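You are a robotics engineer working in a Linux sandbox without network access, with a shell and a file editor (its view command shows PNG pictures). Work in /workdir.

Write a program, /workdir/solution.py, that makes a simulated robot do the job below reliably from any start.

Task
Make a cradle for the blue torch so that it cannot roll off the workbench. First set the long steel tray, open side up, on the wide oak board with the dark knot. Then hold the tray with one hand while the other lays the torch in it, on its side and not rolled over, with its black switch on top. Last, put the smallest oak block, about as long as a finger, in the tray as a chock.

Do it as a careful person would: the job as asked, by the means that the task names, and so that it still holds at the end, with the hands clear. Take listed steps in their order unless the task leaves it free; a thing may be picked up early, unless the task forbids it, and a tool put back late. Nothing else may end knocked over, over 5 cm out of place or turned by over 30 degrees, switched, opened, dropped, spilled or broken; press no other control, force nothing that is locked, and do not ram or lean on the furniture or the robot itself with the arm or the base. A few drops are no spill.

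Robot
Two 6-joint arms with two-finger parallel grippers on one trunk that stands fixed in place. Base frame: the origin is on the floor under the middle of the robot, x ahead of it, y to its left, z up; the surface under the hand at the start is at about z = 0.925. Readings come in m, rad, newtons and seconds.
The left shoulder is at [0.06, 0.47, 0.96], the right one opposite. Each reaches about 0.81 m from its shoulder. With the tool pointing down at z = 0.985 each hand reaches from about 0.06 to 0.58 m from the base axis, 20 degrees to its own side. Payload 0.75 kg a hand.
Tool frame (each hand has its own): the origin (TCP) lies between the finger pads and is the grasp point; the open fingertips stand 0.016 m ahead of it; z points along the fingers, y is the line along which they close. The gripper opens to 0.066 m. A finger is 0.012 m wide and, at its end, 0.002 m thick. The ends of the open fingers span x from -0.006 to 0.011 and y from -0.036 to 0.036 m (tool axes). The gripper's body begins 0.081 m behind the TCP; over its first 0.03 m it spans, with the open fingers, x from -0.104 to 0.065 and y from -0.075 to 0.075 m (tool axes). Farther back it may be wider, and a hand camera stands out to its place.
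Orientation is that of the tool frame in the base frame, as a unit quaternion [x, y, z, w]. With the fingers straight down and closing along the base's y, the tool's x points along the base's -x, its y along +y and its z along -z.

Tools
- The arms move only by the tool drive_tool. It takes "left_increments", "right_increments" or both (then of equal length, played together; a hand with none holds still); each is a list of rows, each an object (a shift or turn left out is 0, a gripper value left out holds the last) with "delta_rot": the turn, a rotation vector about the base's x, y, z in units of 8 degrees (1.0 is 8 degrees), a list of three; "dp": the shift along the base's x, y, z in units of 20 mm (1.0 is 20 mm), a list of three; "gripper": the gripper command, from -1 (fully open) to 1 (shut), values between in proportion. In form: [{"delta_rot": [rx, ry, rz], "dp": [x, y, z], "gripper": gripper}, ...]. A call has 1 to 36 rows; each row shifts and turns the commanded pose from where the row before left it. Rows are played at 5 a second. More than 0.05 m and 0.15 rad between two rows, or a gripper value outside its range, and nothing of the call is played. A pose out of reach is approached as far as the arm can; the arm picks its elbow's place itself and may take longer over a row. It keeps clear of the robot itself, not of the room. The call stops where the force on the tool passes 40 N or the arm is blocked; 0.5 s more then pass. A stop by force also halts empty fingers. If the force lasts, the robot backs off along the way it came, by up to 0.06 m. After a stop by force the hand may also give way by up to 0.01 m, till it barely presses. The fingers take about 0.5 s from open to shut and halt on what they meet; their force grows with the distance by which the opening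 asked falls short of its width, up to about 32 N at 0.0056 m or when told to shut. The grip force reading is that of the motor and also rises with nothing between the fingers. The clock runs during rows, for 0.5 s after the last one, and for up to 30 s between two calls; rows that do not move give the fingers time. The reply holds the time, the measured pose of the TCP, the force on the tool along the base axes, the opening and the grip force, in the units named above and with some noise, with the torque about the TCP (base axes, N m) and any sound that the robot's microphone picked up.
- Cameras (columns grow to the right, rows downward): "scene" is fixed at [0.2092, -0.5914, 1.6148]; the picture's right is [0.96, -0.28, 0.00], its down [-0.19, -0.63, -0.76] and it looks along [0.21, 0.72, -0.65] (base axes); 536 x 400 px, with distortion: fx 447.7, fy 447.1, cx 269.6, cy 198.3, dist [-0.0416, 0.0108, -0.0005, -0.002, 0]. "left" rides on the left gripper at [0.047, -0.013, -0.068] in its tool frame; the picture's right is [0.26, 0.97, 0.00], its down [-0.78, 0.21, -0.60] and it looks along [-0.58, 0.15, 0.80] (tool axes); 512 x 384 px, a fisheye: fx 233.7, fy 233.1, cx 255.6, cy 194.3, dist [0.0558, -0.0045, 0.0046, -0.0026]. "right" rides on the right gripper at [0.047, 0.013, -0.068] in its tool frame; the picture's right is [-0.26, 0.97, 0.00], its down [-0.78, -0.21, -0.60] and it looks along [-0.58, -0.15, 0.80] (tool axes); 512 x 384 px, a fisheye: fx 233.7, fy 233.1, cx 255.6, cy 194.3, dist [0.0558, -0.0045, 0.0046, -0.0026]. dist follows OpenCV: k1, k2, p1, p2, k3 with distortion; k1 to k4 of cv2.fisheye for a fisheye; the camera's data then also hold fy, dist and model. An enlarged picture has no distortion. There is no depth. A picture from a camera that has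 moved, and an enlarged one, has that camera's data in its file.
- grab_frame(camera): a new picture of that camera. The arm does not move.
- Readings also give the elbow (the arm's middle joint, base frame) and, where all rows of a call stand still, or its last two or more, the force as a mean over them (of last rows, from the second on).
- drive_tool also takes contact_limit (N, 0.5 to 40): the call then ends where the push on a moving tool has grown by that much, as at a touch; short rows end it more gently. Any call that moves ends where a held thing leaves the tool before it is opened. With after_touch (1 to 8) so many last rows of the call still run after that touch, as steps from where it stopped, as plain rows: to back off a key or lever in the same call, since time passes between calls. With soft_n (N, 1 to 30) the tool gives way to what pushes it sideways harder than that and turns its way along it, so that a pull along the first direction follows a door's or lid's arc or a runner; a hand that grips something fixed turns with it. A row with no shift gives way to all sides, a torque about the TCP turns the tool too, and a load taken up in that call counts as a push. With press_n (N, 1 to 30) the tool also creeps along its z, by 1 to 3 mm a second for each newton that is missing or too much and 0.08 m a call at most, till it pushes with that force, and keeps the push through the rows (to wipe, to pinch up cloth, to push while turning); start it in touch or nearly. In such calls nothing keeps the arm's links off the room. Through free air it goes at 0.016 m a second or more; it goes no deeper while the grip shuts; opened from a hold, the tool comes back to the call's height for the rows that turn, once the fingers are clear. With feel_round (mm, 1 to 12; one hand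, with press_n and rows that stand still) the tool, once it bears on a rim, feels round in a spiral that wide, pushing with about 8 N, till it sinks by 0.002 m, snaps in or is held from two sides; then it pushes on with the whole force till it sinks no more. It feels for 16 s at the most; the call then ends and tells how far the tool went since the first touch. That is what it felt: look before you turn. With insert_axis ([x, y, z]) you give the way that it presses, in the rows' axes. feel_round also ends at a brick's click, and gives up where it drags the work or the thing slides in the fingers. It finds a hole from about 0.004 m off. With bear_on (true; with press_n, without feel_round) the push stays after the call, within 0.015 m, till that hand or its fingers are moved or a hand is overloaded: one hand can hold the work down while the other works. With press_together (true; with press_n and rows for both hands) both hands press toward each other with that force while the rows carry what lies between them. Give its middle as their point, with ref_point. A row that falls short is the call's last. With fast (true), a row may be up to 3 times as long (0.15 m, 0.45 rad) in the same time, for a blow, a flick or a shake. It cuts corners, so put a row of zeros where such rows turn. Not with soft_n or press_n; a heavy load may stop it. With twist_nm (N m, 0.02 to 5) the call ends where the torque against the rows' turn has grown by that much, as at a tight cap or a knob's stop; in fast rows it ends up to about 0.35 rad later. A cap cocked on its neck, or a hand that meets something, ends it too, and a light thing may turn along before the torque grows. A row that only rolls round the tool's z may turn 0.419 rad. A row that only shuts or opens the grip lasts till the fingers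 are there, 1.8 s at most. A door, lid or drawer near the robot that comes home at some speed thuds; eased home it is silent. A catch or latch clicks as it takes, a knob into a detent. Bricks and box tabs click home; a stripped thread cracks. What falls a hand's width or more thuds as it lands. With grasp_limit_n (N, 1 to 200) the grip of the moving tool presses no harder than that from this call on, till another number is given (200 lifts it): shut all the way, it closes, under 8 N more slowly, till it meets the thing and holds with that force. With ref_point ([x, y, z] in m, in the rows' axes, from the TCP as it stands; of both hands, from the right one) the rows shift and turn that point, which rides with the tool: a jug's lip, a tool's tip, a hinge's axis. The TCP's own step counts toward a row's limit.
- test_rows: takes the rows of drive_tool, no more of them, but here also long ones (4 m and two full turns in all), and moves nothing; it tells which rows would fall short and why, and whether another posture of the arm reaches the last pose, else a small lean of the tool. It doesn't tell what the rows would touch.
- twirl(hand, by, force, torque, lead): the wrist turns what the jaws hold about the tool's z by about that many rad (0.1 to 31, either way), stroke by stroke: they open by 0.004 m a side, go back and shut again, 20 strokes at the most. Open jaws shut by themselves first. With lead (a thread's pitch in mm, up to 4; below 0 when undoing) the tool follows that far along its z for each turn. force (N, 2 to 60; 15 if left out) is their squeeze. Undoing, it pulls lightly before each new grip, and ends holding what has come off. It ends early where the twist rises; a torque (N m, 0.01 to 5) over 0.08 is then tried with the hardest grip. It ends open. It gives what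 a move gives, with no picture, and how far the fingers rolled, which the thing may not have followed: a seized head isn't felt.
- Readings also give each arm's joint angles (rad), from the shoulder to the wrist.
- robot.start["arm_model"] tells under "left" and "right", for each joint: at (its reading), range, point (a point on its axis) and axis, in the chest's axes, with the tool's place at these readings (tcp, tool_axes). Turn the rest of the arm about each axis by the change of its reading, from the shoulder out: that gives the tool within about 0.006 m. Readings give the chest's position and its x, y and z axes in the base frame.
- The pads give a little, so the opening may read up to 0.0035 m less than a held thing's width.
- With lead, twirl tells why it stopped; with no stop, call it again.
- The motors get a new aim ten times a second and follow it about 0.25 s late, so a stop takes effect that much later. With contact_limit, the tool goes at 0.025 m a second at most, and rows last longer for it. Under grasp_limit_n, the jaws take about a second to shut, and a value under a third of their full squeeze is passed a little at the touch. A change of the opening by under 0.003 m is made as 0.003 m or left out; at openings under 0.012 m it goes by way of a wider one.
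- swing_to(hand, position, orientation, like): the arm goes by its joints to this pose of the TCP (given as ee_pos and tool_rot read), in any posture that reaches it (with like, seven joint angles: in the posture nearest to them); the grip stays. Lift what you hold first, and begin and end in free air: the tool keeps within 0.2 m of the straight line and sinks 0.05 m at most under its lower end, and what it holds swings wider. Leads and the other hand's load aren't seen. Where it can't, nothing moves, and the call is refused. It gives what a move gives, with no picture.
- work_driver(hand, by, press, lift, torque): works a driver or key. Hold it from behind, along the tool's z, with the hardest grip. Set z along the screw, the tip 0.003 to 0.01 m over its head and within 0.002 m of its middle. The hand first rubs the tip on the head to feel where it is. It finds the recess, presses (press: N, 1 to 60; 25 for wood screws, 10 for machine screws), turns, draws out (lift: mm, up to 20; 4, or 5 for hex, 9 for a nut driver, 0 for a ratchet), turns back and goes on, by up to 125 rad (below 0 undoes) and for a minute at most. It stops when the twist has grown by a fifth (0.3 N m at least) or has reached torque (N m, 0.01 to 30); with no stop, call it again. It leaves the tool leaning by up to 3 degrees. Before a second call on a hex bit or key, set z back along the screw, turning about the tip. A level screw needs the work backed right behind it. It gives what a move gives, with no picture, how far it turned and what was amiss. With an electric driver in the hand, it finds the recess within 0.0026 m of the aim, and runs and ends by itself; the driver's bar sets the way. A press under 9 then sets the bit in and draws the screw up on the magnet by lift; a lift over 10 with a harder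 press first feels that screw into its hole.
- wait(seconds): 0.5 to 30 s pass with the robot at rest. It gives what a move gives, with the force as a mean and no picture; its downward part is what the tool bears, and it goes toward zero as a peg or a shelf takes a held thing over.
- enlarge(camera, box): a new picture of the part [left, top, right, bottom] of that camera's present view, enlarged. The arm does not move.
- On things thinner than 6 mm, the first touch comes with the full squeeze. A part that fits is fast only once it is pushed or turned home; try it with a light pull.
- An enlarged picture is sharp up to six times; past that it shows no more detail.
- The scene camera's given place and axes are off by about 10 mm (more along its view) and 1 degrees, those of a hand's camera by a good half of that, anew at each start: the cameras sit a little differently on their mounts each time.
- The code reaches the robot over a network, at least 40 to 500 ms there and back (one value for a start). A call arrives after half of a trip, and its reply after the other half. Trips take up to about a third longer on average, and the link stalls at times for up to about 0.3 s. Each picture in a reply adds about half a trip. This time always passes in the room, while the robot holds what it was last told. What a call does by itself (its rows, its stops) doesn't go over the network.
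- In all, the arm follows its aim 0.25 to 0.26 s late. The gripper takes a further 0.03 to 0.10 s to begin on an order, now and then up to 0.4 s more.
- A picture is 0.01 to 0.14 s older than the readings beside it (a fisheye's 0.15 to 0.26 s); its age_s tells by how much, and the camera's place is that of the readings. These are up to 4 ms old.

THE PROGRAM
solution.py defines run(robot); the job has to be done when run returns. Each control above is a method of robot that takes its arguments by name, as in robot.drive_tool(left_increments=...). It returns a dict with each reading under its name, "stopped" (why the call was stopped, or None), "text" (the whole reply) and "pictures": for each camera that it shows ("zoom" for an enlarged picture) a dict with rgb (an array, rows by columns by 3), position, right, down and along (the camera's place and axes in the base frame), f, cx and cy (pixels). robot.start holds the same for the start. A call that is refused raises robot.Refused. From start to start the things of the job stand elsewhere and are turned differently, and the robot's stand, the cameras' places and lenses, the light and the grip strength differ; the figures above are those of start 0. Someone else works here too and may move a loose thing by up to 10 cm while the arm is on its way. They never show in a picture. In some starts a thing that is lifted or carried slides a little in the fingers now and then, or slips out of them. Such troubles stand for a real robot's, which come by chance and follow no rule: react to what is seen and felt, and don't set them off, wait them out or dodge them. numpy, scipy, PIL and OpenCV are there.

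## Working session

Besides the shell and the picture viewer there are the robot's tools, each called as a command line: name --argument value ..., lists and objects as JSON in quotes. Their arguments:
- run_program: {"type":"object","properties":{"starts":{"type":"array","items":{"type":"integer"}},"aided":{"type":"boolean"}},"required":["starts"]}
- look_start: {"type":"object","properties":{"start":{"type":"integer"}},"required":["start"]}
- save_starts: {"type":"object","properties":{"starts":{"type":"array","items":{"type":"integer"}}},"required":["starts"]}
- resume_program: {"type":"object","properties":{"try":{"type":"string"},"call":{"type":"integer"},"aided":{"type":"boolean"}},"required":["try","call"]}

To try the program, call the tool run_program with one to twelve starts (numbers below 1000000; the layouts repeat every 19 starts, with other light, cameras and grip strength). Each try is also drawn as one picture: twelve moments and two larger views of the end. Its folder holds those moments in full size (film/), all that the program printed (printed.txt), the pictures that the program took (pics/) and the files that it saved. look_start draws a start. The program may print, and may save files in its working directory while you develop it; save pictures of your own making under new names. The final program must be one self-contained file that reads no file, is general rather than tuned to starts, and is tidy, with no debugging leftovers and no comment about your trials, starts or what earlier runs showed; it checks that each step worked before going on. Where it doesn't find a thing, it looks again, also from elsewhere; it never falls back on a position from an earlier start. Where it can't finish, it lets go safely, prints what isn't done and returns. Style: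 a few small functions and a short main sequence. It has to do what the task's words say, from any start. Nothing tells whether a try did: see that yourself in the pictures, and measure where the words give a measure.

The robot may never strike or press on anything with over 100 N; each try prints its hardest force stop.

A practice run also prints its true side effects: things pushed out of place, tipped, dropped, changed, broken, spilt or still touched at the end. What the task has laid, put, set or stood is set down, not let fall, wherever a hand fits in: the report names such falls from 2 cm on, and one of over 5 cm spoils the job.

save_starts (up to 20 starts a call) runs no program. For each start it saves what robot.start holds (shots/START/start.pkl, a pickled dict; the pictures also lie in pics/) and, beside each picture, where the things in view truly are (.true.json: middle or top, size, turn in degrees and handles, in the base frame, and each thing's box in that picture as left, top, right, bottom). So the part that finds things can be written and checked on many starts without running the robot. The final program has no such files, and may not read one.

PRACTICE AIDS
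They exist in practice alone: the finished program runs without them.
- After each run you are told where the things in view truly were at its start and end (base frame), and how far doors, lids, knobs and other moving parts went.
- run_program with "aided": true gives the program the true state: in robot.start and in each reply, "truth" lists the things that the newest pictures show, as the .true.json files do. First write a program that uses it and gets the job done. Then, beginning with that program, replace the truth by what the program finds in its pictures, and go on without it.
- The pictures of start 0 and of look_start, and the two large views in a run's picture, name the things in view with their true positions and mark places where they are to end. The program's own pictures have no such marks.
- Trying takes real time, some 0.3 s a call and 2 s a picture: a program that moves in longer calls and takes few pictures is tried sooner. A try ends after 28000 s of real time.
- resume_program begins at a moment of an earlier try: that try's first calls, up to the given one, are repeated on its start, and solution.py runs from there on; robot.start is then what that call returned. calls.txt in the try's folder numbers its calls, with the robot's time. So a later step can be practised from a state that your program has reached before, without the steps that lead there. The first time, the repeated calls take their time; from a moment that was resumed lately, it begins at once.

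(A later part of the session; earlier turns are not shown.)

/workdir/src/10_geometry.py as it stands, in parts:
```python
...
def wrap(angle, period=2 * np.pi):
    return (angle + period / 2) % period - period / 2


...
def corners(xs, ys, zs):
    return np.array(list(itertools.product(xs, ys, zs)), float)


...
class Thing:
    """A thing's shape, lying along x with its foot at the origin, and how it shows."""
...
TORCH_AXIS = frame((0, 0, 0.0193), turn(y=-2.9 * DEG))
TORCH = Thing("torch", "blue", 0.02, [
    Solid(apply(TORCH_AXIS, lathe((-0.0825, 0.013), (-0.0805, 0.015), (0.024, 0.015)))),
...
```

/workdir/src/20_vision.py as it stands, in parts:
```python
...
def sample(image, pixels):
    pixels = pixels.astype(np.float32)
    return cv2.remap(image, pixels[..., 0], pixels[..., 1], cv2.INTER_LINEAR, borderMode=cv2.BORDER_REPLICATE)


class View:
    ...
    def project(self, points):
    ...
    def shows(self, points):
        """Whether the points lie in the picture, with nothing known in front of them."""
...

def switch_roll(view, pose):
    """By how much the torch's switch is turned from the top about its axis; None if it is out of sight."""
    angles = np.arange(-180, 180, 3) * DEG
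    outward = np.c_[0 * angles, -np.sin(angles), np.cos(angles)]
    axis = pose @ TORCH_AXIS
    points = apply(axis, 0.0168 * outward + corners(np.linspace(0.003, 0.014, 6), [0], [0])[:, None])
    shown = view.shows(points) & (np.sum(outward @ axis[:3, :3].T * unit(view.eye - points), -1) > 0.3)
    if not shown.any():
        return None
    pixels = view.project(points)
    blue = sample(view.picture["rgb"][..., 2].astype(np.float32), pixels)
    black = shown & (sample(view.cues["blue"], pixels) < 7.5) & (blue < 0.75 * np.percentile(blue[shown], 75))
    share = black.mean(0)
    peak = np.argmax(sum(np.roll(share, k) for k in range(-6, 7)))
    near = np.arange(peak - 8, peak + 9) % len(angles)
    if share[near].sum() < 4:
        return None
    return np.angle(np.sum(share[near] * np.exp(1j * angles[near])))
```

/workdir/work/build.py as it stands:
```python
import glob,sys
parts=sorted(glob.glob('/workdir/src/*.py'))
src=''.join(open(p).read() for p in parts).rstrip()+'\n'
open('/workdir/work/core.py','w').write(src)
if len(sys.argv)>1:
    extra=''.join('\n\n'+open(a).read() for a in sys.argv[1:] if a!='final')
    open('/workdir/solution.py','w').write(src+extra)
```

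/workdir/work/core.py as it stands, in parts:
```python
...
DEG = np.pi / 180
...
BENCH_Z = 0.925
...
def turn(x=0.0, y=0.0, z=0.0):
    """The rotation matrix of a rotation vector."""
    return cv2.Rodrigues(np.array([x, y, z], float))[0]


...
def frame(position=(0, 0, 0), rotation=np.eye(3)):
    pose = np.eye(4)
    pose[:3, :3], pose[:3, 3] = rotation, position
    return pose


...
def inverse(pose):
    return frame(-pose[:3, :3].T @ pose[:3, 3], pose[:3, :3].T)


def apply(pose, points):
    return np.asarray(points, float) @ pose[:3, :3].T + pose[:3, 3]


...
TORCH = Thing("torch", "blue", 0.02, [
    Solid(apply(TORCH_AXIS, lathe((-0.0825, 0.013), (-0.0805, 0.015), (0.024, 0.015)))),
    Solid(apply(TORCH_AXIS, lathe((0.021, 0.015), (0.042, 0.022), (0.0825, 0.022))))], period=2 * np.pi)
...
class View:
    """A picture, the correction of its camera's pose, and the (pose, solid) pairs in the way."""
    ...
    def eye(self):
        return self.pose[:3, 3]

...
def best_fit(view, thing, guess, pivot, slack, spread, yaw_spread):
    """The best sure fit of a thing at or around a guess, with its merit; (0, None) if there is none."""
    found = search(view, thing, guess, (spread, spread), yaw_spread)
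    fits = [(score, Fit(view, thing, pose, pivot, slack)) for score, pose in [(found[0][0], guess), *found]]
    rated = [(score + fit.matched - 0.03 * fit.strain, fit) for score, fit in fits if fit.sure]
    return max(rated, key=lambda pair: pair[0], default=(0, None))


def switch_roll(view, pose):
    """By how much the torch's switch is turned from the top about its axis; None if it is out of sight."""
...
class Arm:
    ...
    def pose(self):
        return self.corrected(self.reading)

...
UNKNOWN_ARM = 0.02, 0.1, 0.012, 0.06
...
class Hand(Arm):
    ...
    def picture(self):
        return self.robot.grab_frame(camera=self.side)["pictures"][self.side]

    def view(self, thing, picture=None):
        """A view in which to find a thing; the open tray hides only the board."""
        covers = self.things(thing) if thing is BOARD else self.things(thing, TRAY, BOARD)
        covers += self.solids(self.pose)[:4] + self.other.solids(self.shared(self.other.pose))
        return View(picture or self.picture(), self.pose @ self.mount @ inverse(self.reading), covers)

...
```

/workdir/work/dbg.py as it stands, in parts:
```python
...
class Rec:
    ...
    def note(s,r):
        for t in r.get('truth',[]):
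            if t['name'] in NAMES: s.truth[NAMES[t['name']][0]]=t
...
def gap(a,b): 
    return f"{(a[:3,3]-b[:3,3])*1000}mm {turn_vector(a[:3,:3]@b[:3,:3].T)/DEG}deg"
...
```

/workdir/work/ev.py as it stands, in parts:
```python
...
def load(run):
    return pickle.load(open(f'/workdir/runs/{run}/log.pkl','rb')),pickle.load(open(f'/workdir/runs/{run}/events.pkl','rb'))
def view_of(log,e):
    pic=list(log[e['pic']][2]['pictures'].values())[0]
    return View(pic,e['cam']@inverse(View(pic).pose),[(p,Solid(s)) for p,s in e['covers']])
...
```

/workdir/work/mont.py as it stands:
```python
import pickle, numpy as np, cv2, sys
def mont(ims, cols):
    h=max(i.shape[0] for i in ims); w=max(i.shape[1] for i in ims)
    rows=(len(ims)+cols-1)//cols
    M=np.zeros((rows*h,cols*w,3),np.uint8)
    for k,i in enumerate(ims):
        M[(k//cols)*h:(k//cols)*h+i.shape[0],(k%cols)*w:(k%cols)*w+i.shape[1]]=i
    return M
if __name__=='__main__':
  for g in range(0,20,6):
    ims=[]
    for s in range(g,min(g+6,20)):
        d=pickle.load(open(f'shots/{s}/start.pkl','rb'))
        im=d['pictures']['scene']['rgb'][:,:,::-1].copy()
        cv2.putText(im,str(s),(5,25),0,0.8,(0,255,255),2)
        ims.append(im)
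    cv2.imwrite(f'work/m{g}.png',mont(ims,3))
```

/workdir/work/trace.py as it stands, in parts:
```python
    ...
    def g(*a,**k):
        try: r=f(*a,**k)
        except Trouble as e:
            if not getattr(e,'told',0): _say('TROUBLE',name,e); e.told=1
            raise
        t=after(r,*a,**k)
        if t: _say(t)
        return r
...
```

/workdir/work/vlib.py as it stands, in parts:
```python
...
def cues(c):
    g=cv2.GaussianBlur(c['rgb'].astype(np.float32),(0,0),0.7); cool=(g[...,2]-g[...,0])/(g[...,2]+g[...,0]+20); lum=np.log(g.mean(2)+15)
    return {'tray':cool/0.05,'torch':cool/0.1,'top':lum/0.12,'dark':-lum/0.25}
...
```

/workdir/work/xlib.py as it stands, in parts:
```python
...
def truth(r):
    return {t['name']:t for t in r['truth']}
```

View /workdir/work/s.png

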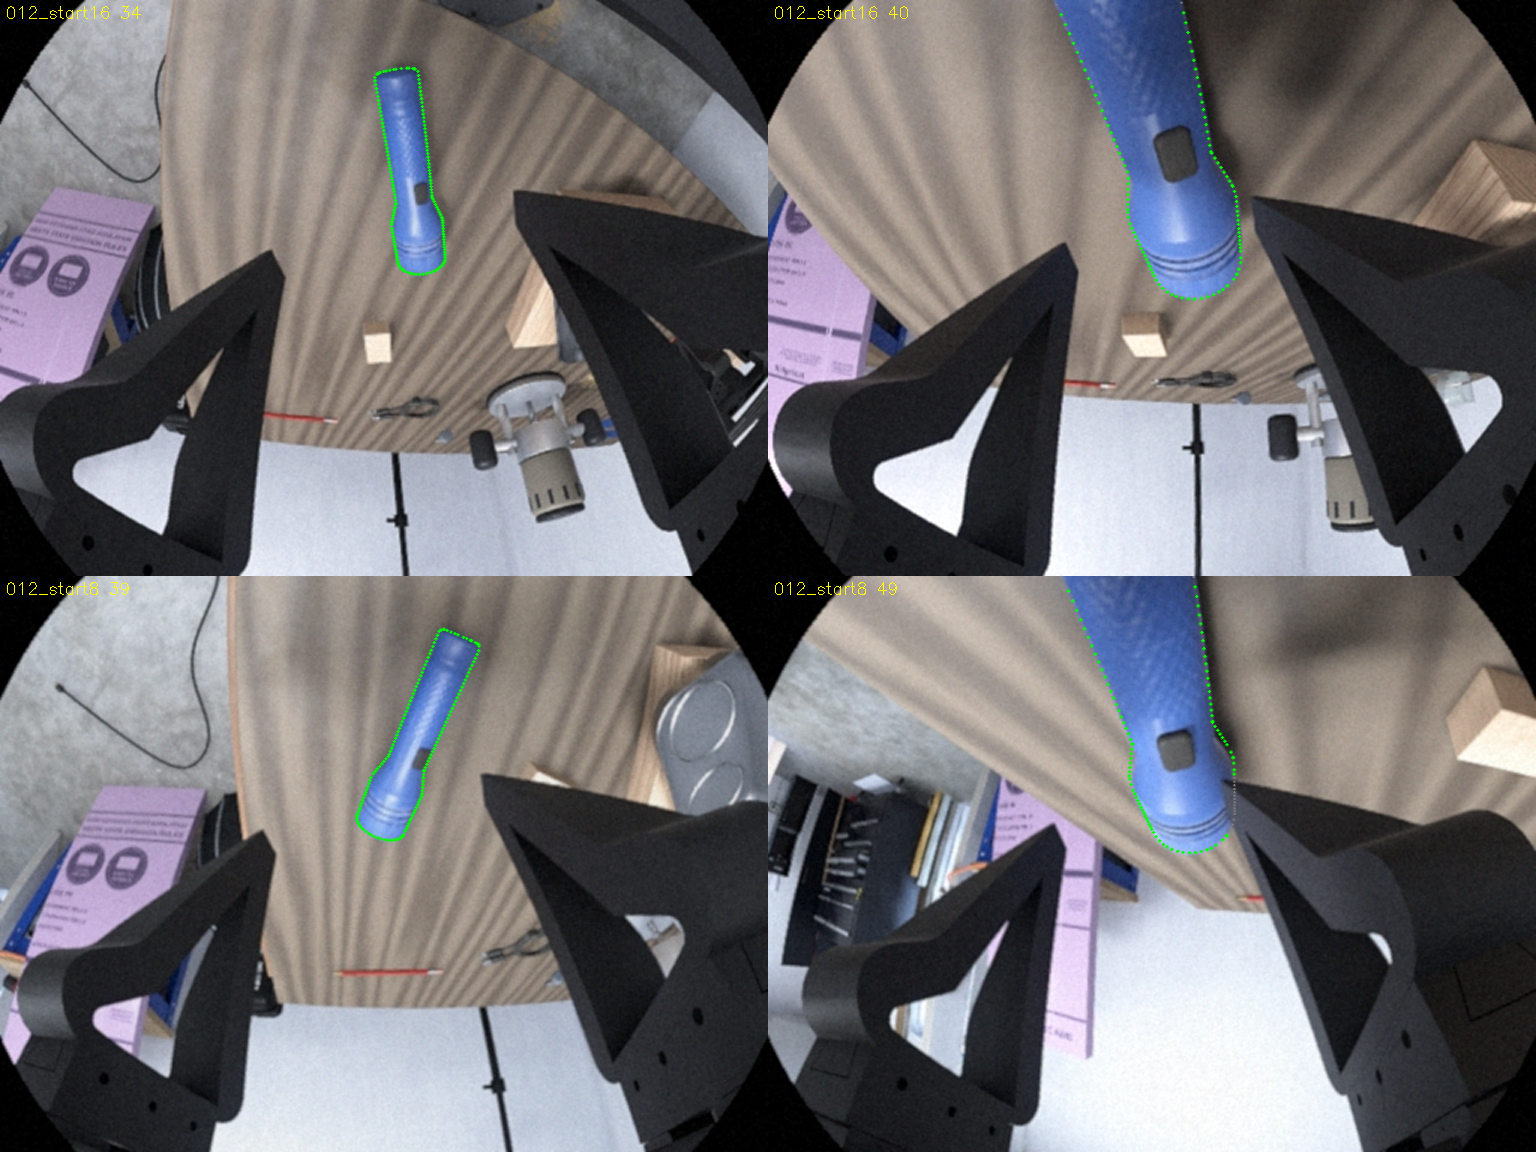

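```bash
cd /workdir && cat > work/b1.py <<'E'
from ev import *
import glob
for run in ['012_start16','012_start8']:
    log,E=load(run)
    for e in E:
        if e['thing']=='torch' and e['fit'] is not None:
            v=view_of(log,e); r=switch_roll(v,e['fit']); eye=apply(inverse(e['fit']),v.eye)
            print(run,e['n'],r and round(r/DEG),'eye',eye*1000,'view angle',round(np.arctan2(-eye[1],eye[2]-.02)/DEG))
# older runs: nominal camera, free fit
ims=[]
for run in sorted(glob.glob('/workdir/runs/011_*'))+['/workdir/runs/010_start18']:
    log=pickle.load(open(run+'/log.pkl','rb')); tr=Rec.__new__(Rec); tr.truth={}
    for i,(n,k,r) in enumerate(log):
        tr.note(r)
        if n=='grab_frame' and k['camera']=='right' and k.get('tag','torch')=='torch' and 'centre' in tr.truth.get('torch',{}):
            v=View(r['pictures']['right']); g=tr.pose('torch'); g[2,3]=BENCH_Z
            m,f=best_fit(v,TORCH,g,v.eye,UNKNOWN_ARM,0.04,0.3)
            if f:
                p=f.skew@f.pose; rr=switch_roll(v,p); eye=apply(inverse(p),v.eye)
                print(run[-11:],i,rr and round(rr/DEG),'tilt',tr.truth['torch']['tilt'],'yaw',tr.truth['torch']['yaw'],'view angle',round(np.arctan2(-eye[1],eye[2]-.02)/DEG),f'm{f.matched:.2f}')
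E
cd work && python3 b1.py
```

```text
012_start16 34 -20 eye [-130.5  -16.9  268.6] view angle 4
012_start16 38 -21 eye [-66.7  18.8 164.9] view angle -7
012_start16 40 -18 eye [-62.5  16.7 115.1] view angle -10
012_start8 39 -30 eye [-90.4 -73.6 267. ] view angle 17
012_start8 42 -21 eye [-86.3  32.3 168.9] view angle -12
012_start8 45 -18 eye [-71.2  24.5  95.5] view angle -18
012_start8 49 -18 eye [-79.1  28.4 101. ] view angle -19
/011_start0 14 -17 tilt 0 yaw -150.0 view angle -3 m1.00
/011_start0 16 -21 tilt 0 yaw -149.0 view angle 3 m0.96
/011_start0 18 -19 tilt 0 yaw -148.0 view angle 1 m0.69
/011_start0 20 -19 tilt 0 yaw -148.0 view angle 0 m0.65
/011_start1 14 -19 tilt 0 yaw 120.0 view angle -24 m0.89
/011_start1 16 -20 tilt 0 yaw 120.0 view angle -9 m0.74
/011_start1 18 -15 tilt 0 yaw 106.0 view angle -27 m0.85
/011_start1 20 -20 tilt 0 yaw 106.0 view angle -13 m0.79
011_start12 14 -25 tilt 0 yaw 25.0 view angle 2 m1.00
011_start12 16 -23 tilt 0 yaw 25.0 view angle -4 m0.70
011_start12 18 -23 tilt 0 yaw 25.0 view angle -5 m0.70
011_start12 20 -23 tilt 0 yaw 25.0 view angle -5 m0.73
011_start17 14 -17 tilt 0 yaw 141.0 view angle -24 m0.97
011_start17 16 -18 tilt 0 yaw 141.0 view angle 3 m0.69
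011_start17 18 -18 tilt 0 yaw 141.0 view angle 7 m0.77
011_start17 20 -17 tilt 0 yaw 141.0 view angle 10 m0.76
/011_start2 14 -30 tilt 0 yaw -20.0 view angle 17 m0.99
/011_start2 16 -18 tilt 0 yaw -20.0 view angle -4 m0.61
/011_start2 18 -18 tilt 0 yaw -23.0 view angle -8 m0.80
/011_start2 20 -17 tilt 0 yaw -23.0 view angle -4 m0.71
/011_start6 14 -19 tilt 0 yaw -73.0 view angle 24 m0.97
/011_start6 16 -16 tilt 0 yaw -73.0 view angle 7 m0.71
/011_start6 18 -16 tilt 0 yaw -73.0 view angle 9 m0.75
/011_start6 20 -14 tilt 0 yaw -73.0 view angle 12 m0.76
010_start18 6 -21 tilt 0 yaw 3.0 view angle -7 m0.89
010_start18 27 -78 tilt 72 yaw -12.0 view angle -23 m0.71
010_start18 51 -81 tilt 72 yaw -12.0 view angle -24 m0.59
010_start18 63 -83 tilt 72 yaw -12.0 view angle -34 m0.52
010_start18 74 -81 tilt 72 yaw -12.0 view angle -25 m0.55
010_start18 86 -84 tilt 72 yaw -12.0 view angle -39 m0.68
010_start18 98 -82 tilt 72 yaw -12.0 view angle -28 m0.54
010_start18 110 -83 tilt 72 yaw -12.0 view angle -40 m0.64
```

```bash
cd /workdir && python3 - <<'E'
p='/workdir/src/20_vision.py'; s=open(p).read()
a=s.index('def switch_roll')
s=s[:a]+'''def switch_roll(view, pose):
    """By how much the torch is rolled about its axis, as its switch shows; None if that is out of sight."""
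    axis = pose @ TORCH_AXIS
    _, y, z = apply(inverse(axis), view.eye)
    angles = np.arctan2(-y, z) + np.arange(-50, 51, 2) * DEG
    ring = 0.0168 * np.c_[0 * angles, -np.sin(angles), np.cos(angles)]
    points = apply(axis, ring + corners(np.linspace(0.003, 0.014, 6), [0], [0])[:, None])
    shown, pixels = view.shows(points), view.project(points)
    if not shown.any():
        return None
    blue = sample(view.picture["rgb"][..., 2].astype(np.float32), pixels)
    black = shown & (sample(view.cues["blue"], pixels) < 7.5) & (blue < 0.75 * np.percentile(blue[shown], 75))
    rolls = np.arctan2(-y, z) + np.arange(-70, 71) * DEG
    votes = (np.abs(rolls[:, None] - angles) < 19.5 * DEG) @ (2 * black.sum(0) - shown.sum(0))
    return wrap(rolls[votes == votes.max()].mean() - SWITCH_AT) if votes.max() > 15 else None
'''
open(p,'w').write(s)
p='/workdir/src/10_geometry.py'; s=open(p).read()
s=s.replace('''TORCH = Thing(''','''SWITCH_AT = -16 * DEG    # the middle of the switch, about the axis, when the torch lies switch up
TORCH = Thing(''')
open(p,'w').write(s)
E
python3 work/build.py work/dbg.py work/trace.py; cd work; python3 b1.py | awk '{printf "%s %s %s | ", $1,$2,$3}'
```

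```text
012_start16 34 -3 | 012_start16 38 -4 | 012_start16 40 -3 | 012_start8 39 -2 | 012_start8 42 -5 | 012_start8 45 -3 | 012_start8 49 -2 | /011_start0 14 -2 | /011_start0 16 -4 | /011_start0 18 -4 | /011_start0 20 -3 | /011_start1 14 -2 | /011_start1 16 -4 | /011_start1 18 11 | /011_start1 20 -4 | 011_start12 14 -8 | 011_start12 16 -7 | 011_start12 18 -8 | 011_start12 20 -7 | 011_start17 14 -1 | 011_start17 16 -3 | 011_start17 18 -2 | 011_start17 20 -1 | /011_start2 14 0 | /011_start2 16 -2 | /011_start2 18 -1 | /011_start2 20 -1 | /011_start6 14 0 | /011_start6 16 -1 | /011_start6 18 0 | /011_start6 20 3 | 010_start18 6 -4 | 010_start18 27 None | 010_start18 51 -72 | 010_start18 63 -72 | 010_start18 74 None | 010_start18 86 -75 | 010_start18 98 None | 010_start18 110 -74 | 
```

run_program --starts '[16,9]' --aided true

```text
start 16: the program ran to its end; ended at 178 s after 104 calls; force stops 0; side effects: none; picture: runs/013_start16/film.png
truly, at the start (base frame, m): magnetic parts tray middle [0.521, 0.148, 0.937], turned -90.0 degrees; thick oak sample middle [0.453, -0.041, 0.944], turned 104.0 degrees; torch middle [0.39, -0.272, 0.947], turned 23.0 degrees; magnet tray top [0.521, 0.148, 0.929], turned -90.0 degrees; oak scrap middle [0.615, -0.243, 0.935], turned 17.0 degrees; box of wood screws middle [0.465, 0.476, 0.951], turned -90.0 degrees; long oak offcut middle [0.592, 0.633, 0.944], turned -104.0 degrees; orbital sander middle [0.586, 0.391, 0.995], turned 50.0 degrees
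truly, at the end (base frame, m): magnetic parts tray middle [0.451, -0.033, 0.975], turned -51.0 degrees; thick oak sample middle [0.453, -0.041, 0.944], turned 104.0 degrees; torch middle [0.472, -0.041, 0.989], turned 41.0 degrees; magnet tray top [0.451, -0.033, 0.967], turned -51.0 degrees; oak scrap middle [0.423, -0.033, 0.977], turned 40.0 degrees; box of wood screws middle [0.465, 0.476, 0.951], turned -90.0 degrees; orbital sander middle [0.586, 0.391, 0.995], turned 50.0 degrees
done 1
done 2
done 3
calls 104 clock 178.4 real 205

start 9: the program ran to its end; ended at 99 s after 58 calls; force stops 0; side effects: chest torch is still touched; magnet tray is still touched; picture: runs/013_start9/film.png
truly, at the start (base frame, m): magnetic parts tray middle [0.521, 0.198, 0.937], turned -90.0 degrees; thick oak sample middle [0.483, 0.025, 0.944], turned -80.0 degrees; torch middle [0.404, -0.284, 0.947], turned -9.0 degrees; magnet tray top [0.521, 0.198, 0.929], turned -90.0 degrees; oak scrap middle [0.563, -0.186, 0.935], turned -108.0 degrees; box of wood screws middle [0.465, 0.526, 0.951], turned -90.0 degrees; long oak offcut middle [0.593, 0.683, 0.944], turned -104.0 degrees; orbital sander middle [0.586, 0.441, 0.995], turned 50.0 degrees
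truly, at the end (base frame, m): magnetic parts tray middle [0.481, 0.022, 0.975], turned -51.0 degrees; thick oak sample middle [0.483, 0.025, 0.944], turned -80.0 degrees; torch middle [0.486, 0.003, 1.03], turned 40.0 degrees; magnet tray top [0.481, 0.022, 0.967], turned -51.0 degrees; oak scrap middle [0.563, -0.186, 0.935], turned -108.0 degrees; wood router middle [0.744, 0.114, 1.039], turned -70.0 degrees; orbital sander middle [0.586, 0.441, 0.995], turned 50.0 degrees; coiled cable middle [0.81, -0.089, 0.932], turned -60.0 degrees; box of wood screws middle [0.465, 0.526, 0.951], turned -90.0 degrees; round router bit middle [0.931, 0.022, 0.935], turned -90.0 degrees
done 1
Traceback (most recent call last):
  File "solution.py", line 971, in run
    step(left, right)
    ~~~~^^^^^^^^^^^^^
  File "solution.py", line 921, in lay_torch
    right.track(TRAY, picture)
    ~~~~~~~~~~~^^^^^^^^^^^^^^^
  File "solution.py", line 636, in track
    raise Trouble(f"the {thing.name} is not where it was")
<run_path>.Trouble: the tray is not where it was
calls 58 clock 98.5 real 123
```

```bash
cd /workdir && grep '^\[' runs/013_start16/trace.txt | tail -n +12; grep '^\[' runs/013_start9/trace.txt | tail -n +12; N=$(grep ' air torch' runs/013_start9/trace.txt | sed 's/\[\([0-9]*\)\].*/\1/'); M=$(grep ' air torch' runs/013_start16/trace.txt | sed 's/\[\([0-9]*\)\].*/\1/'); K=$(grep 'find torch' runs/013_start16/trace.txt | tail -2 | sed 's/\[\([0-9]*\)\].*/\1/'); SC=1.5 python3 work/ev.py 013_start9 $N 013_start16 $M $K
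```

```text
[21] l clasp tray 0.0027 rel [-0.1 60.2 23.7] x-0 hd-0 p16 r-20
[25] r air tray (0.451,-0.024,z0.978 y40 r2 p-2) guess (0.444,-0.028,z0.980 y40 r2 p-0) m0.72 s0.84 st0.6 T(0.456,-0.028,z0.973 y40 t3)
[32] l down [-1.   0.3  0.6]mm [-0.5 -0.5 -0.3]deg aim 28 open 0.0024
[35] r find tray (0.446,-0.029,z0.963 y40 r0 p-0) m0.82 s0.87 st0.1 T(0.450,-0.033,z0.963 y39 t0)
[35] r find torch NO T(0.390,-0.272,z0.925 y23 t0)
[37] r find torch (0.387,-0.270,z0.925 y24 r0 p-0) m1.00 s1.00 st0.6 T(0.390,-0.272,z0.925 y23 t0)
[37] roll -3
[37] plan torch c0.0 x0 x4 hd0 p25 r12 hold x50 hd-0 p-10 r-20
[41] r find torch (0.388,-0.270,z0.925 y24 r0 p-0) m0.66 s0.99 st0.3 T(0.390,-0.272,z0.925 y23 t0)
[43] r find torch (0.390,-0.269,z0.925 y24 r0 p-0) m0.74 s0.99 st0.3 T(0.390,-0.272,z0.925 y23 t0)
[47] r clasp torch 0.0282 rel [ 5.3 -0.3 26.6] x5 hd0 p25 r9
[50] l find tray (0.459,-0.027,z0.963 y40 r0 p-0) m0.52 s0.93 st0.5 T(0.450,-0.033,z0.963 y39 t0)
[54] l find tray (0.458,-0.027,z0.963 y40 r0 p-0) m0.42 s0.92 st0.1 T(0.450,-0.033,z0.963 y39 t0)
[58] l clasp tray 0.0027 rel [50.3 62.5 30.6] x50 hd-0 p-10 r-21
[62] r air torch (0.463,-0.041,z1.008 y41 r1 p1) guess (0.455,-0.046,z1.005 y41 r1 p1) m0.39 s0.68 st0.4 T(0.458,-0.051,z1.003 y40 t4)
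[62] r find tray (0.462,-0.017,z0.963 y41 r0 p-0) m0.25 s0.98 st0.7 T(0.451,-0.033,z0.963 y39 t0)
[66] r down [1.8 1.5 0.1]mm [ 0.4 -0.3 -0.2]deg aim -3 open 0.0282
[75] r find tray (0.445,-0.029,z0.963 y40 r0 p-0) m0.71 s0.90 st0.6 T(0.451,-0.033,z0.963 y39 t0)
[75] r find torch (0.466,-0.039,z0.967 y41 r0 p-0) m0.81 s0.81 st0.5 T(0.471,-0.040,z0.967 y40 t0)
[75] roll -10
[75] r find block NO T(0.615,-0.243,z0.925 y17 t0)
[77] r find block (0.610,-0.240,z0.925 y17 r0 p-0) m0.91 s0.91 st0.4 T(0.615,-0.243,z0.925 y17 t0)
[77] plan block c0.2 x-6 hd-0 p25 r0
[80] r find block (0.611,-0.240,z0.925 y17 r0 p-0) m0.97 s1.00 st0.3 T(0.615,-0.243,z0.925 y17 t0)
[84] r find block (0.611,-0.239,z0.925 y17 r0 p-0) m1.00 s1.00 st0.2 T(0.615,-0.243,z0.925 y17 t0)
[88] r clasp block 0.0289 rel [-5.6 -1.4 31.8] x-6 hd0 p26 r0
[93] r find torch (0.469,-0.038,z0.967 y41 r0 p-0) m0.39 s0.84 st0.3 T(0.471,-0.040,z0.967 y40 t0)
[98] r down [ 2.3 -0.6  1.1]mm [ 0.2 -0.4 -0.5]deg aim -8 open 0.0289
[102] r find tray (0.445,-0.029,z0.963 y40 r0 p-0) m0.69 s0.90 st0.2 T(0.451,-0.033,z0.963 y39 t0)
[102] r find torch (0.461,-0.045,z0.967 y42 r0 p-0) m0.87 s0.87 st0.9 T(0.472,-0.041,z0.967 y41 t0)
[102] roll -7
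[102] r find block (0.413,-0.036,z0.967 y40 r0 p-0) m0.91 s0.99 st1.0 T(0.423,-0.033,z0.967 y40 t0)
[21] l clasp tray 0.0024 rel [-1.  61.3 23.4] x-1 hd0 p15 r-20
[25] r air tray (0.487,0.026,z0.984 y41 r-1 p-2) guess (0.479,0.022,z0.984 y40 r2 p-0) m0.74 s0.85 st0.4 T(0.489,0.029,z0.975 y40 t3)
[29] l down [ 0.3 -1.4 -1.5]mm [-0.3 -0.2 -0.1]deg aim 5 open 0.0024
[32] r find tray (0.481,0.017,z0.963 y40 r0 p-0) m0.86 s0.86 st0.2 T(0.483,0.021,z0.963 y39 t0)
[32] r find torch NO T(0.404,-0.284,z0.925 y-9 t0)
[34] r find torch (0.399,-0.288,z0.925 y-8 r0 p-0) m0.98 s0.98 st0.7 T(0.404,-0.284,z0.925 y-9 t0)
[34] roll -1
[34] plan torch c0.1 x0 x4 hd0 p45 r-0 hold x70 hd-0 p-10 r-20
[38] r find torch (0.408,-0.293,z0.925 y-9 r0 p-0) m0.56 s0.97 st0.5 T(0.404,-0.284,z0.925 y-9 t0)
[40] r find torch (0.408,-0.292,z0.925 y-9 r0 p-0) m0.66 s0.97 st0.5 T(0.404,-0.284,z0.925 y-9 t0)
[44] r clasp torch 0.0288 rel [ 4.3  1.1 23.2] x4 hd-0 p45 r-1
[47] l find tray (0.486,0.031,z0.963 y39 r0 p-0) m0.45 s1.00 st0.6 T(0.483,0.021,z0.963 y39 t0)
[50] l find tray (0.487,0.031,z0.963 y40 r0 p-0) m0.35 s1.00 st0.1 T(0.483,0.021,z0.963 y39 t0)
[54] l clasp tray 0.0028 rel [68.2 61.7 23.9] x68 hd-0 p-10 r-20
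[58] r air torch (0.489,-0.000,z1.008 y40 r1 p-1) guess (0.490,-0.000,z1.006 y40 r1 p1) m0.43 s0.72 st0.4 T(0.486,0.003,z1.006 y40 t2)
[58] r find tray NO T(0.481,0.022,z0.963 y39 t0)
```

View /workdir/work/s.png

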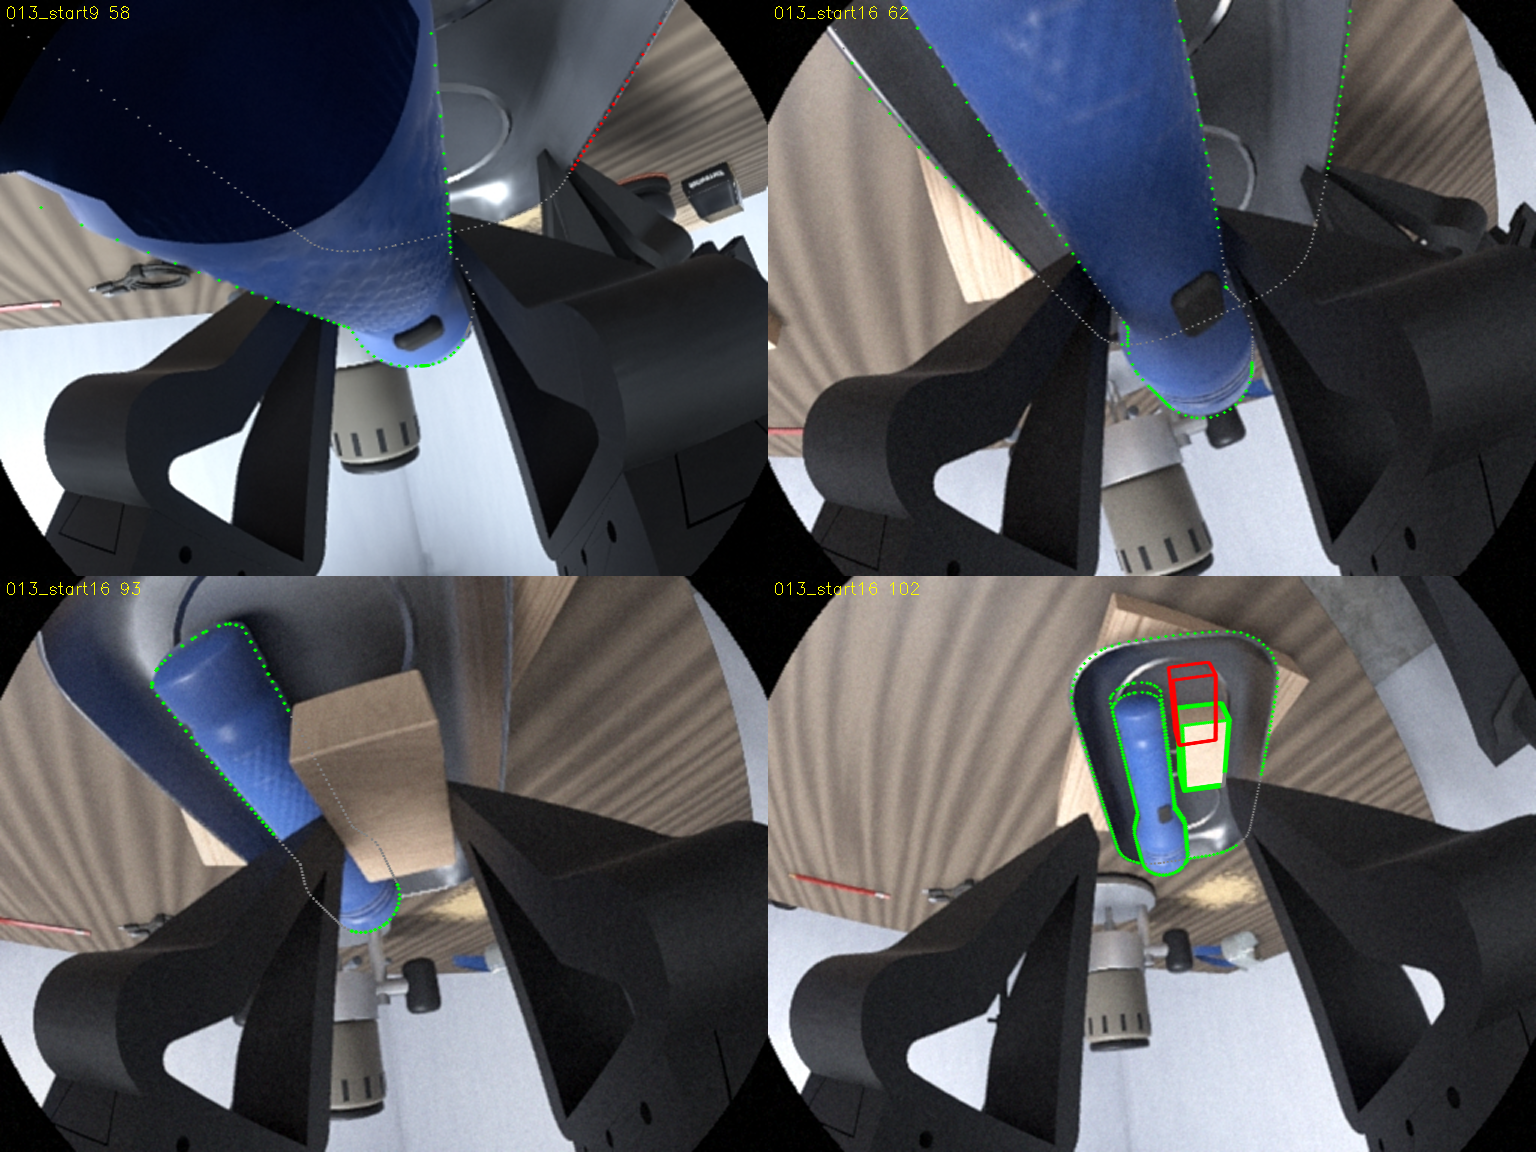

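View /workdir/runs/013_start16/film.png

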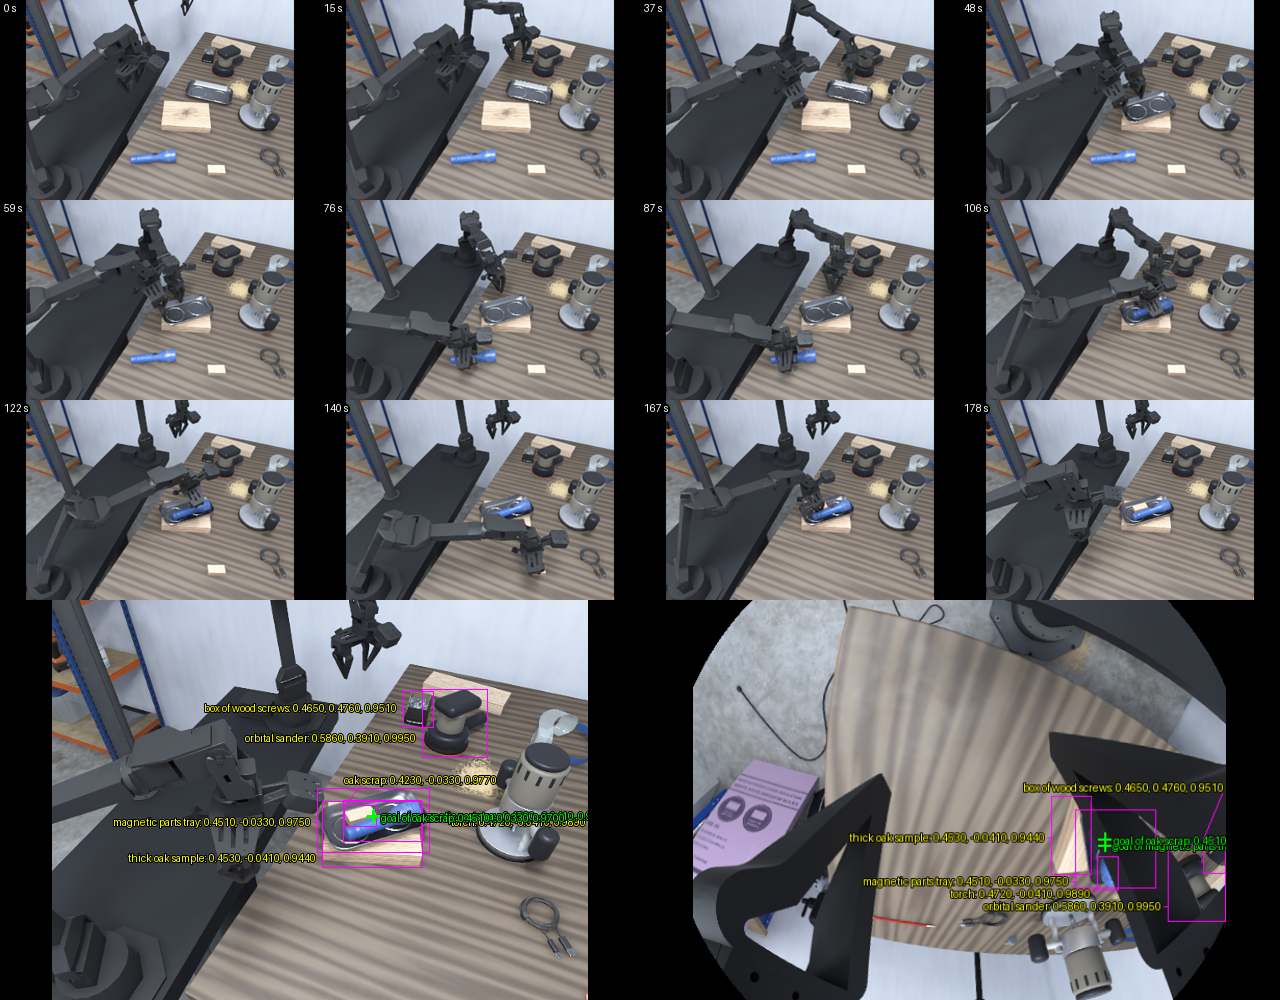

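```bash
cd /workdir && cat > work/seq.py <<'E'
"""seq.py run a b: commanded against read position for drive calls a..b"""
from ev import *
log,E=load(sys.argv[1]); a,b=int(sys.argv[2]),int(sys.argv[3])
rd=lambda r,s:frame(r[s+'_ee_pos'],Rotation.from_quat(r[s+'_tool_rot']).as_matrix())
aim={s:rd(log[0][2],s) for s in('left','right')}; last=dict(aim)
for i,(n,k,r) in enumerate(log):
    if n!='drive_tool':
        if a<=i<=b: print(i,n,k)
        continue
    s='left' if 'left_increments' in k else 'right'; old=aim[s].copy(); g=None
    for row in k[s+'_increments']:
        aim[s]=frame(aim[s][:3,3]+np.array(row.get('dp',[0,0,0]))*.02,turn(*np.array(row.get('delta_rot',[0,0,0]))*8*DEG)@aim[s][:3,:3]); g=row.get('gripper',g)
    now=rd(r,s)
    if a<=i<=b: print(i,s[0],f"t{r['clock']:.1f} rows {len(k[s+'_increments'])} cmd {(aim[s]-old)[:3,3]*1000} went {(now-last[s])[:3,3]*1000} aim-read {gap(aim[s],now)} F {np.array(r[s+'_ft_force'])} z {now[2,3]:.3f} op {r[s+'_opening']:.4f}",'' if g is None else f'g{g:.2f}',r['stopped'] or '',[l for l in r['text'].split('\n') if 'out of reach' in l or 'sound' in l or 'heard' in l] or '')
    last[s]=now
    if r['stopped'] or 'out of reach' in r['text']: aim[s]=now
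E
cd work; python3 seq.py 013_start16 22 34;  python3 seq.py 013_start16 51 68; python3 seq.py 013_start16 81 100
```

```text
22 l t42.5 rows 6 cmd [-0.6  0.1 70.2] went [-2.1  1.7 39. ] aim-read [ 1.7 -1.9 32. ]mm [-2.3 -3.1 -0.1]deg F [ -0.4   0.8 -12.3] z 0.989 op 0.0024   
23 l t44.2 rows 5 cmd [ 1.7 -2.  24.1] went [ 3.5 -2.6 24.2] aim-read [-0.2 -1.3 31.8]mm [-2.6 -2.8 -0. ]deg F [ 7. -3. -6.] z 1.013 op 0.0024   
24 l t48.0 rows 16 cmd [-103.7 -192.   -26.7] went [-104.8 -191.4   -8.1] aim-read [ 0.9 -1.9 13.3]mm [-1.9 -1.   0.3]deg F [-15.2  24.6 -11.5] z 1.005 op 0.0024   
25 grab_frame {'camera': 'right'}
26 l t49.8 rows 3 cmd [-4.6 -4.1  1.2] went [ -2.2  -6.1 -16. ] aim-read [-1.5  0.1 30.4]mm [-3.4 -1.8 -0.4]deg F [ 10.9 -18.4   0.3] z 0.989 op 0.0024   
27 l t51.0 rows 3 cmd [-2.3  2.1 17.3] went [-2.9  0.9 12.8] aim-read [-0.9  1.3 34.9]mm [-3.6 -2.2 -0.6]deg F [ 15.6 -25.8   3.5] z 1.002 op 0.0024   
28 l t52.0 rows 2 cmd [0.6 1.2 4.5] went [0.  0.2 2.5] aim-read [-0.4  2.3 36.9]mm [-3.8 -2.4 -0.3]deg F [  9.3 -15.8  -3. ] z 1.004 op 0.0024   
29 l t53.2 rows 3 cmd [ 0.6  1.  -9. ] went [ 0.   1.6 -6.1] aim-read [ 0.2  1.6 33.9]mm [-3.8 -2.2 -0.2]deg F [ 17.1 -26.5   2. ] z 0.998 op 0.0024   
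30 l t54.6 rows 4 cmd [  0.6  -0.6 -10. ] went [ 0.5 -0.6 -6. ] aim-read [ 0.4  1.7 30. ]mm [-3.3 -1.8 -0.1]deg F [ 13.3 -21.2   3.3] z 0.992 op 0.0024   
31 l t55.7 rows 2 cmd [ 0.  0. -3.] went [-0.8  0.4 -4.4] aim-read [ 1.2  1.3 31.4]mm [-3.6 -2.   0. ]deg F [ 14.7 -22.3   2.3] z 0.988 op 0.0024   
32 l t56.7 rows 2 cmd [ 0.  0. -3.] went [0.  0.1 0. ] aim-read [ 1.2  1.2 28.4]mm [-3.3 -1.7  0. ]deg F [ 14.6 -23.3   3.4] z 0.988 op 0.0024   
33 l t58.9 rows 3 cmd [0. 0. 0.] went [ 0.  -0.1  0. ] aim-read [ 1.2  1.3 28.4]mm [-3.3 -1.7  0. ]deg F [-1.   1.8 -0.2] z 0.988 op 0.0275 g0.17  
34 l t60.7 rows 5 cmd [-1.4 -1.6 39.6] went [ 0.1  0.6 60.5] aim-read [-0.3 -1.   7.5]mm [-1.4 -0.6 -0.4]deg F [-13.8  23.7 -11.3] z 1.048 op 0.0275   
51 l t85.1 rows 7 cmd [ 13.   -7.4 -50.9] went [ 14.3  -7.8 -58. ] aim-read [-0.5  1.6 16.5]mm [-2.  -1.3  0.1]deg F [ 15.1 -14.6   7.4] z 1.029 op 0.0275   
52 l t86.1 rows 2 cmd [-1.2  0.1  7.4] went [ 1.3  0.2 -3.4] aim-read [-3.   1.5 27.3]mm [-2.8 -2.  -0.1]deg F [ 22.3 -19.2   7.5] z 1.025 op 0.0275   
53 l t87.3 rows 3 cmd [-2.5 -0.1 10.7] went [-2.6  0.4  8. ] aim-read [-2.8  1.  30. ]mm [-3.2 -2.2 -0.3]deg F [ 0.8 -1.  -6.6] z 1.033 op 0.0275   
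54 grab_frame {'camera': 'left'}
55 l t89.4 rows 4 cmd [ -0.1  -0.7 -28.9] went [ -0.9  -0.8 -25.7] aim-read [-2.   1.  26.8]mm [-2.8 -1.9 -0.4]deg F [ 21.3 -18.9   5.4] z 1.008 op 0.0275   
56 l t90.8 rows 4 cmd [  0.9   0.  -14.1] went [-0.5 -0.2 -9.8] aim-read [-0.6  1.3 22.5]mm [-2.3 -1.6 -0.3]deg F [ 17.3 -17.    5.5] z 0.998 op 0.0275   
57 l t92.2 rows 4 cmd [  1.5   0.2 -11.3] went [ 0.2  0.1 -3. ] aim-read [ 0.7  1.4 14.2]mm [-1.8 -1.3 -0.1]deg F [ 4.4 -4.   1.8] z 0.995 op 0.0275   
58 l t94.8 rows 3 cmd [0. 0. 0.] went [ 0.6  1.5 -1.8] aim-read [ 0.1 -0.1 16. ]mm [-2.1 -1.  -0.1]deg F [-5.9  4.5  0.7] z 0.993 op 0.0027 g1.00  
59 r t97.0 rows 8 cmd [ -1.8  -1.3 102. ] went [-2.9 -1.8 82.5] aim-read [ 3.3  1.6 12.6]mm [ 0.5 -2.7 -0.5]deg F [  1.    1.4 -11.1] z 1.032 op 0.0282   
60 r t100.2 rows 13 cmd [  7.7 175.8  -0.2] went [  8.4 172.2   9.8] aim-read [2.6 5.2 2.6]mm [-0.  -0.8 -0.3]deg F [-12.5 -14.   -9. ] z 1.041 op 0.0282   
61 r t102.2 rows 7 cmd [ 61.5  51.2 -10. ] went [ 60.9  54.  -12.3] aim-read [3.2 2.4 4.9]mm [ 0.  -1.  -0.9]deg F [-19.7 -17.4 -11.1] z 1.029 op 0.0282   
62 grab_frame {'camera': 'right'}
63 r t104.6 rows 4 cmd [ 11.6   9.  -18.6] went [ 10.5   6.7 -17.5] aim-read [4.3 4.7 3.8]mm [ 0.3 -1.6 -0.5]deg F [-18.  -16.6  -6.5] z 1.012 op 0.0282   
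64 r t106.0 rows 4 cmd [  1.1   2.3 -12. ] went [ 4.8  3.3 -7.4] aim-read [ 0.6  3.8 -0.8]mm [-0.2 -0.8 -0.4]deg F [3.3 1.8 5.8] z 1.004 op 0.0282   
65 r t107.6 rows 5 cmd [ -3.8  -1.  -11.5] went [ -1.8   0.5 -12.6] aim-read [-1.3  2.3  0.3]mm [-0.6 -0.5 -0.2]deg F [3.  3.8 5.3] z 0.992 op 0.0282   
66 r t108.8 rows 3 cmd [ 0. -0. -3.] went [-0.2  0.   0.1] aim-read [-1.1  2.3 -2.8]mm [-0.6 -0.5 -0.2]deg F [1.5 2.6 6.1] z 0.992 op 0.0282   
67 r t110.2 rows 3 cmd [0. 0. 0.] went [-0.6  0.3 -0.6] aim-read [-0.5  2.  -2.2]mm [-0.6 -0.5 -0.2]deg F [10.7 10.8 12.2] z 0.991 op 0.0439 g-0.34  
68 r t112.6 rows 9 cmd [ 0.7 -1.7 70.4] went [-2.2 -1.6 67.3] aim-read [2.4 1.9 0.9]mm [ 0.  -0.7 -0.6]deg F [-21.1 -19.9 -11.7] z 1.058 op 0.0442   
81 r t139.8 rows 7 cmd [  3.8   3.2 -59.5] went [  5.3   2.9 -68.9] aim-read [0.4 3.8 9.8]mm [-0.5 -1.7 -0.5]deg F [16.   6.1  5.1] z 0.989 op 0.0500   
82 r t140.8 rows 2 cmd [-1.7  0.7  9.5] went [-2.   1.  -0.1] aim-read [ 0.8  3.5 19.5]mm [ 0.2 -2.5 -0.3]deg F [-5.6 -3.  -7.2] z 0.989 op 0.0500   
83 r t141.8 rows 2 cmd [ 0.4 -0.3  9.6] went [0.3 1.9 4.3] aim-read [ 0.8  1.3 24.8]mm [ 0.4 -2.7 -0.5]deg F [10.2  4.9 -5. ] z 0.993 op 0.0500   
84 grab_frame {'camera': 'right'}
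85 r t143.7 rows 4 cmd [  0.1  -2.  -26.4] went [ -1.2   0.  -23.8] aim-read [ 2.1 -0.7 22.1]mm [ 0.3 -2.5 -0.6]deg F [24.9 12.4  1.9] z 0.969 op 0.0500   
86 r t145.1 rows 4 cmd [  1.2  -1.8 -13.6] went [ 0.5 -3.5 -8.4] aim-read [ 2.8  1.  16.9]mm [ 0.  -2.2 -0.7]deg F [20.1  9.9  2.5] z 0.961 op 0.0500   
87 r t146.7 rows 5 cmd [  0.6   1.7 -12.2] went [ 1.4  0.6 -2.9] aim-read [2.  2.1 7.6]mm [-0.4 -1.2 -0.7]deg F [12.7  5.4  3.8] z 0.958 op 0.0500   
88 r t148.1 rows 3 cmd [0. 0. 0.] went [-0.1 -0.1  0. ] aim-read [2.1 2.2 7.6]mm [-0.4 -1.2 -0.7]deg F [0.2 0.8 0.4] z 0.958 op 0.0289 g1.00  
89 r t150.1 rows 7 cmd [-1.9 -2.5 87.5] went [-1.7 -0.6 93.6] aim-read [2.  0.3 1.5]mm [-0.6 -0.9 -0.4]deg F [-24.8  -9.7 -11.9] z 1.052 op 0.0289   
90 r t155.1 rows 22 cmd [-258.1  158.8    0.2] went [-254.3  159.8   -9. ] aim-read [-1.9 -0.7 10.6]mm [ 0.8 -1.7 -0.4]deg F [12.7 14.7  3. ] z 1.043 op 0.0289   
91 r t158.1 rows 12 cmd [59.  51.1 -7.6] went [53.3 48.5  1.8] aim-read [3.8 1.9 1.2]mm [-0.3 -0.9 -0.6]deg F [-12.8 -16.9  -8.1] z 1.044 op 0.0289   
92 r t159.3 rows 3 cmd [ 5.7  2.3 -9.2] went [ 6.6  1.9 -8.5] aim-read [3.  2.3 0.6]mm [-0.3 -0.7 -0.4]deg F [-12.8 -16.1  -6.5] z 1.036 op 0.0289   
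93 grab_frame {'camera': 'right'}
94 r t161.0 rows 3 cmd [  1.4   1.6 -18. ] went [  1.6   2.6 -12.8] aim-read [ 2.8  1.3 -4.6]mm [-0.5 -0.4 -0.5]deg F [2.3 2.8 6.4] z 1.023 op 0.0289   
95 r t162.0 rows 2 cmd [-0.3 -0.9 -5.2] went [ 0.5 -0.9 -4.9] aim-read [ 2.   1.3 -4.9]mm [-0.8 -0.7 -0.6]deg F [1.3 3.1 6.1] z 1.018 op 0.0289   
96 r t163.4 rows 4 cmd [ -0.8  -0.  -11.4] went [  0.1  -0.2 -11.4] aim-read [ 1.1  1.5 -4.9]mm [-1.  -0.7 -0.7]deg F [2.6 2.5 7.4] z 1.007 op 0.0289   
97 r t164.6 rows 3 cmd [-0.9  0.2 -7. ] went [ 0.7 -0.8 -6.7] aim-read [-0.5  2.5 -5.2]mm [-1.1 -0.6 -0.3]deg F [ 7.2  6.9 11.8] z 1.000 op 0.0289   
98 r t165.8 rows 3 cmd [ 0.  0. -3.] went [ 0.6  0.5 -0.1] aim-read [-1.1  2.  -8.1]mm [-1.3 -0.3 -0.3]deg F [ 8.7  9.4 13.4] z 1.000 op 0.0289   
99 r t167.2 rows 3 cmd [0. 0. 0.] went [-1.3 -0.1 -2.6] aim-read [ 0.2  2.1 -5.5]mm [-0.6 -0.4 -0.3]deg F [ 0.5 -1.6  3.6] z 0.997 op 0.0367 g-0.12  
100 r t169.7 rows 9 cmd [ 0.1 -2.2 73.5] went [-3.6 -0.7 57.5] aim-read [ 3.9  0.6 10.6]mm [ 0.5 -1.4 -0.6]deg F [ -9.7 -11.   -9. ] z 1.055 op 0.0367   
```

```bash
cd /workdir/work && cat > b2.py <<'E'
from ev import *
# show the cool channel for some torch views
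ims=[]
for run,ns in (('013_start16',(37,75,93,102)),('013_start9',(34,58))):
    log,E=load(run)
    for n in ns:
        e=[e for e in E if e['n']==n][0]; v=view_of(log,e)
        rgb=cv2.GaussianBlur(v.picture['rgb'].astype(np.float32),(0,0),.7); r,g,b=cv2.split(rgb)
        cool=(b-r)/(b+r+20); bench=corners(np.arange(0.3,0.8,0.015),np.arange(-0.4,0.5,0.015),[BENCH_Z]); bench=bench[v.shows(bench)]
        base=np.percentile(sample(cool,v.project(bench)[None]),30); cool-=base
        im=cv2.applyColorMap(np.clip(cool/0.8*255,0,255).astype(np.uint8),cv2.COLORMAP_TURBO); cv2.putText(im,f'{n} {base:.2f}',(5,18),0,.6,(255,255,255),1); ims.append(im)
bar=cv2.applyColorMap(np.tile(np.linspace(0,255,512).astype(np.uint8),(20,1)),cv2.COLORMAP_TURBO)
for k in range(9): cv2.putText(bar,f'.{k}',(k*64,15),0,.5,(255,255,255),1)
ims[-1][-20:]=bar
cv2.imwrite('s.png',mont(ims,3))
E
python3 b2.py
```

```text
(no output)
```

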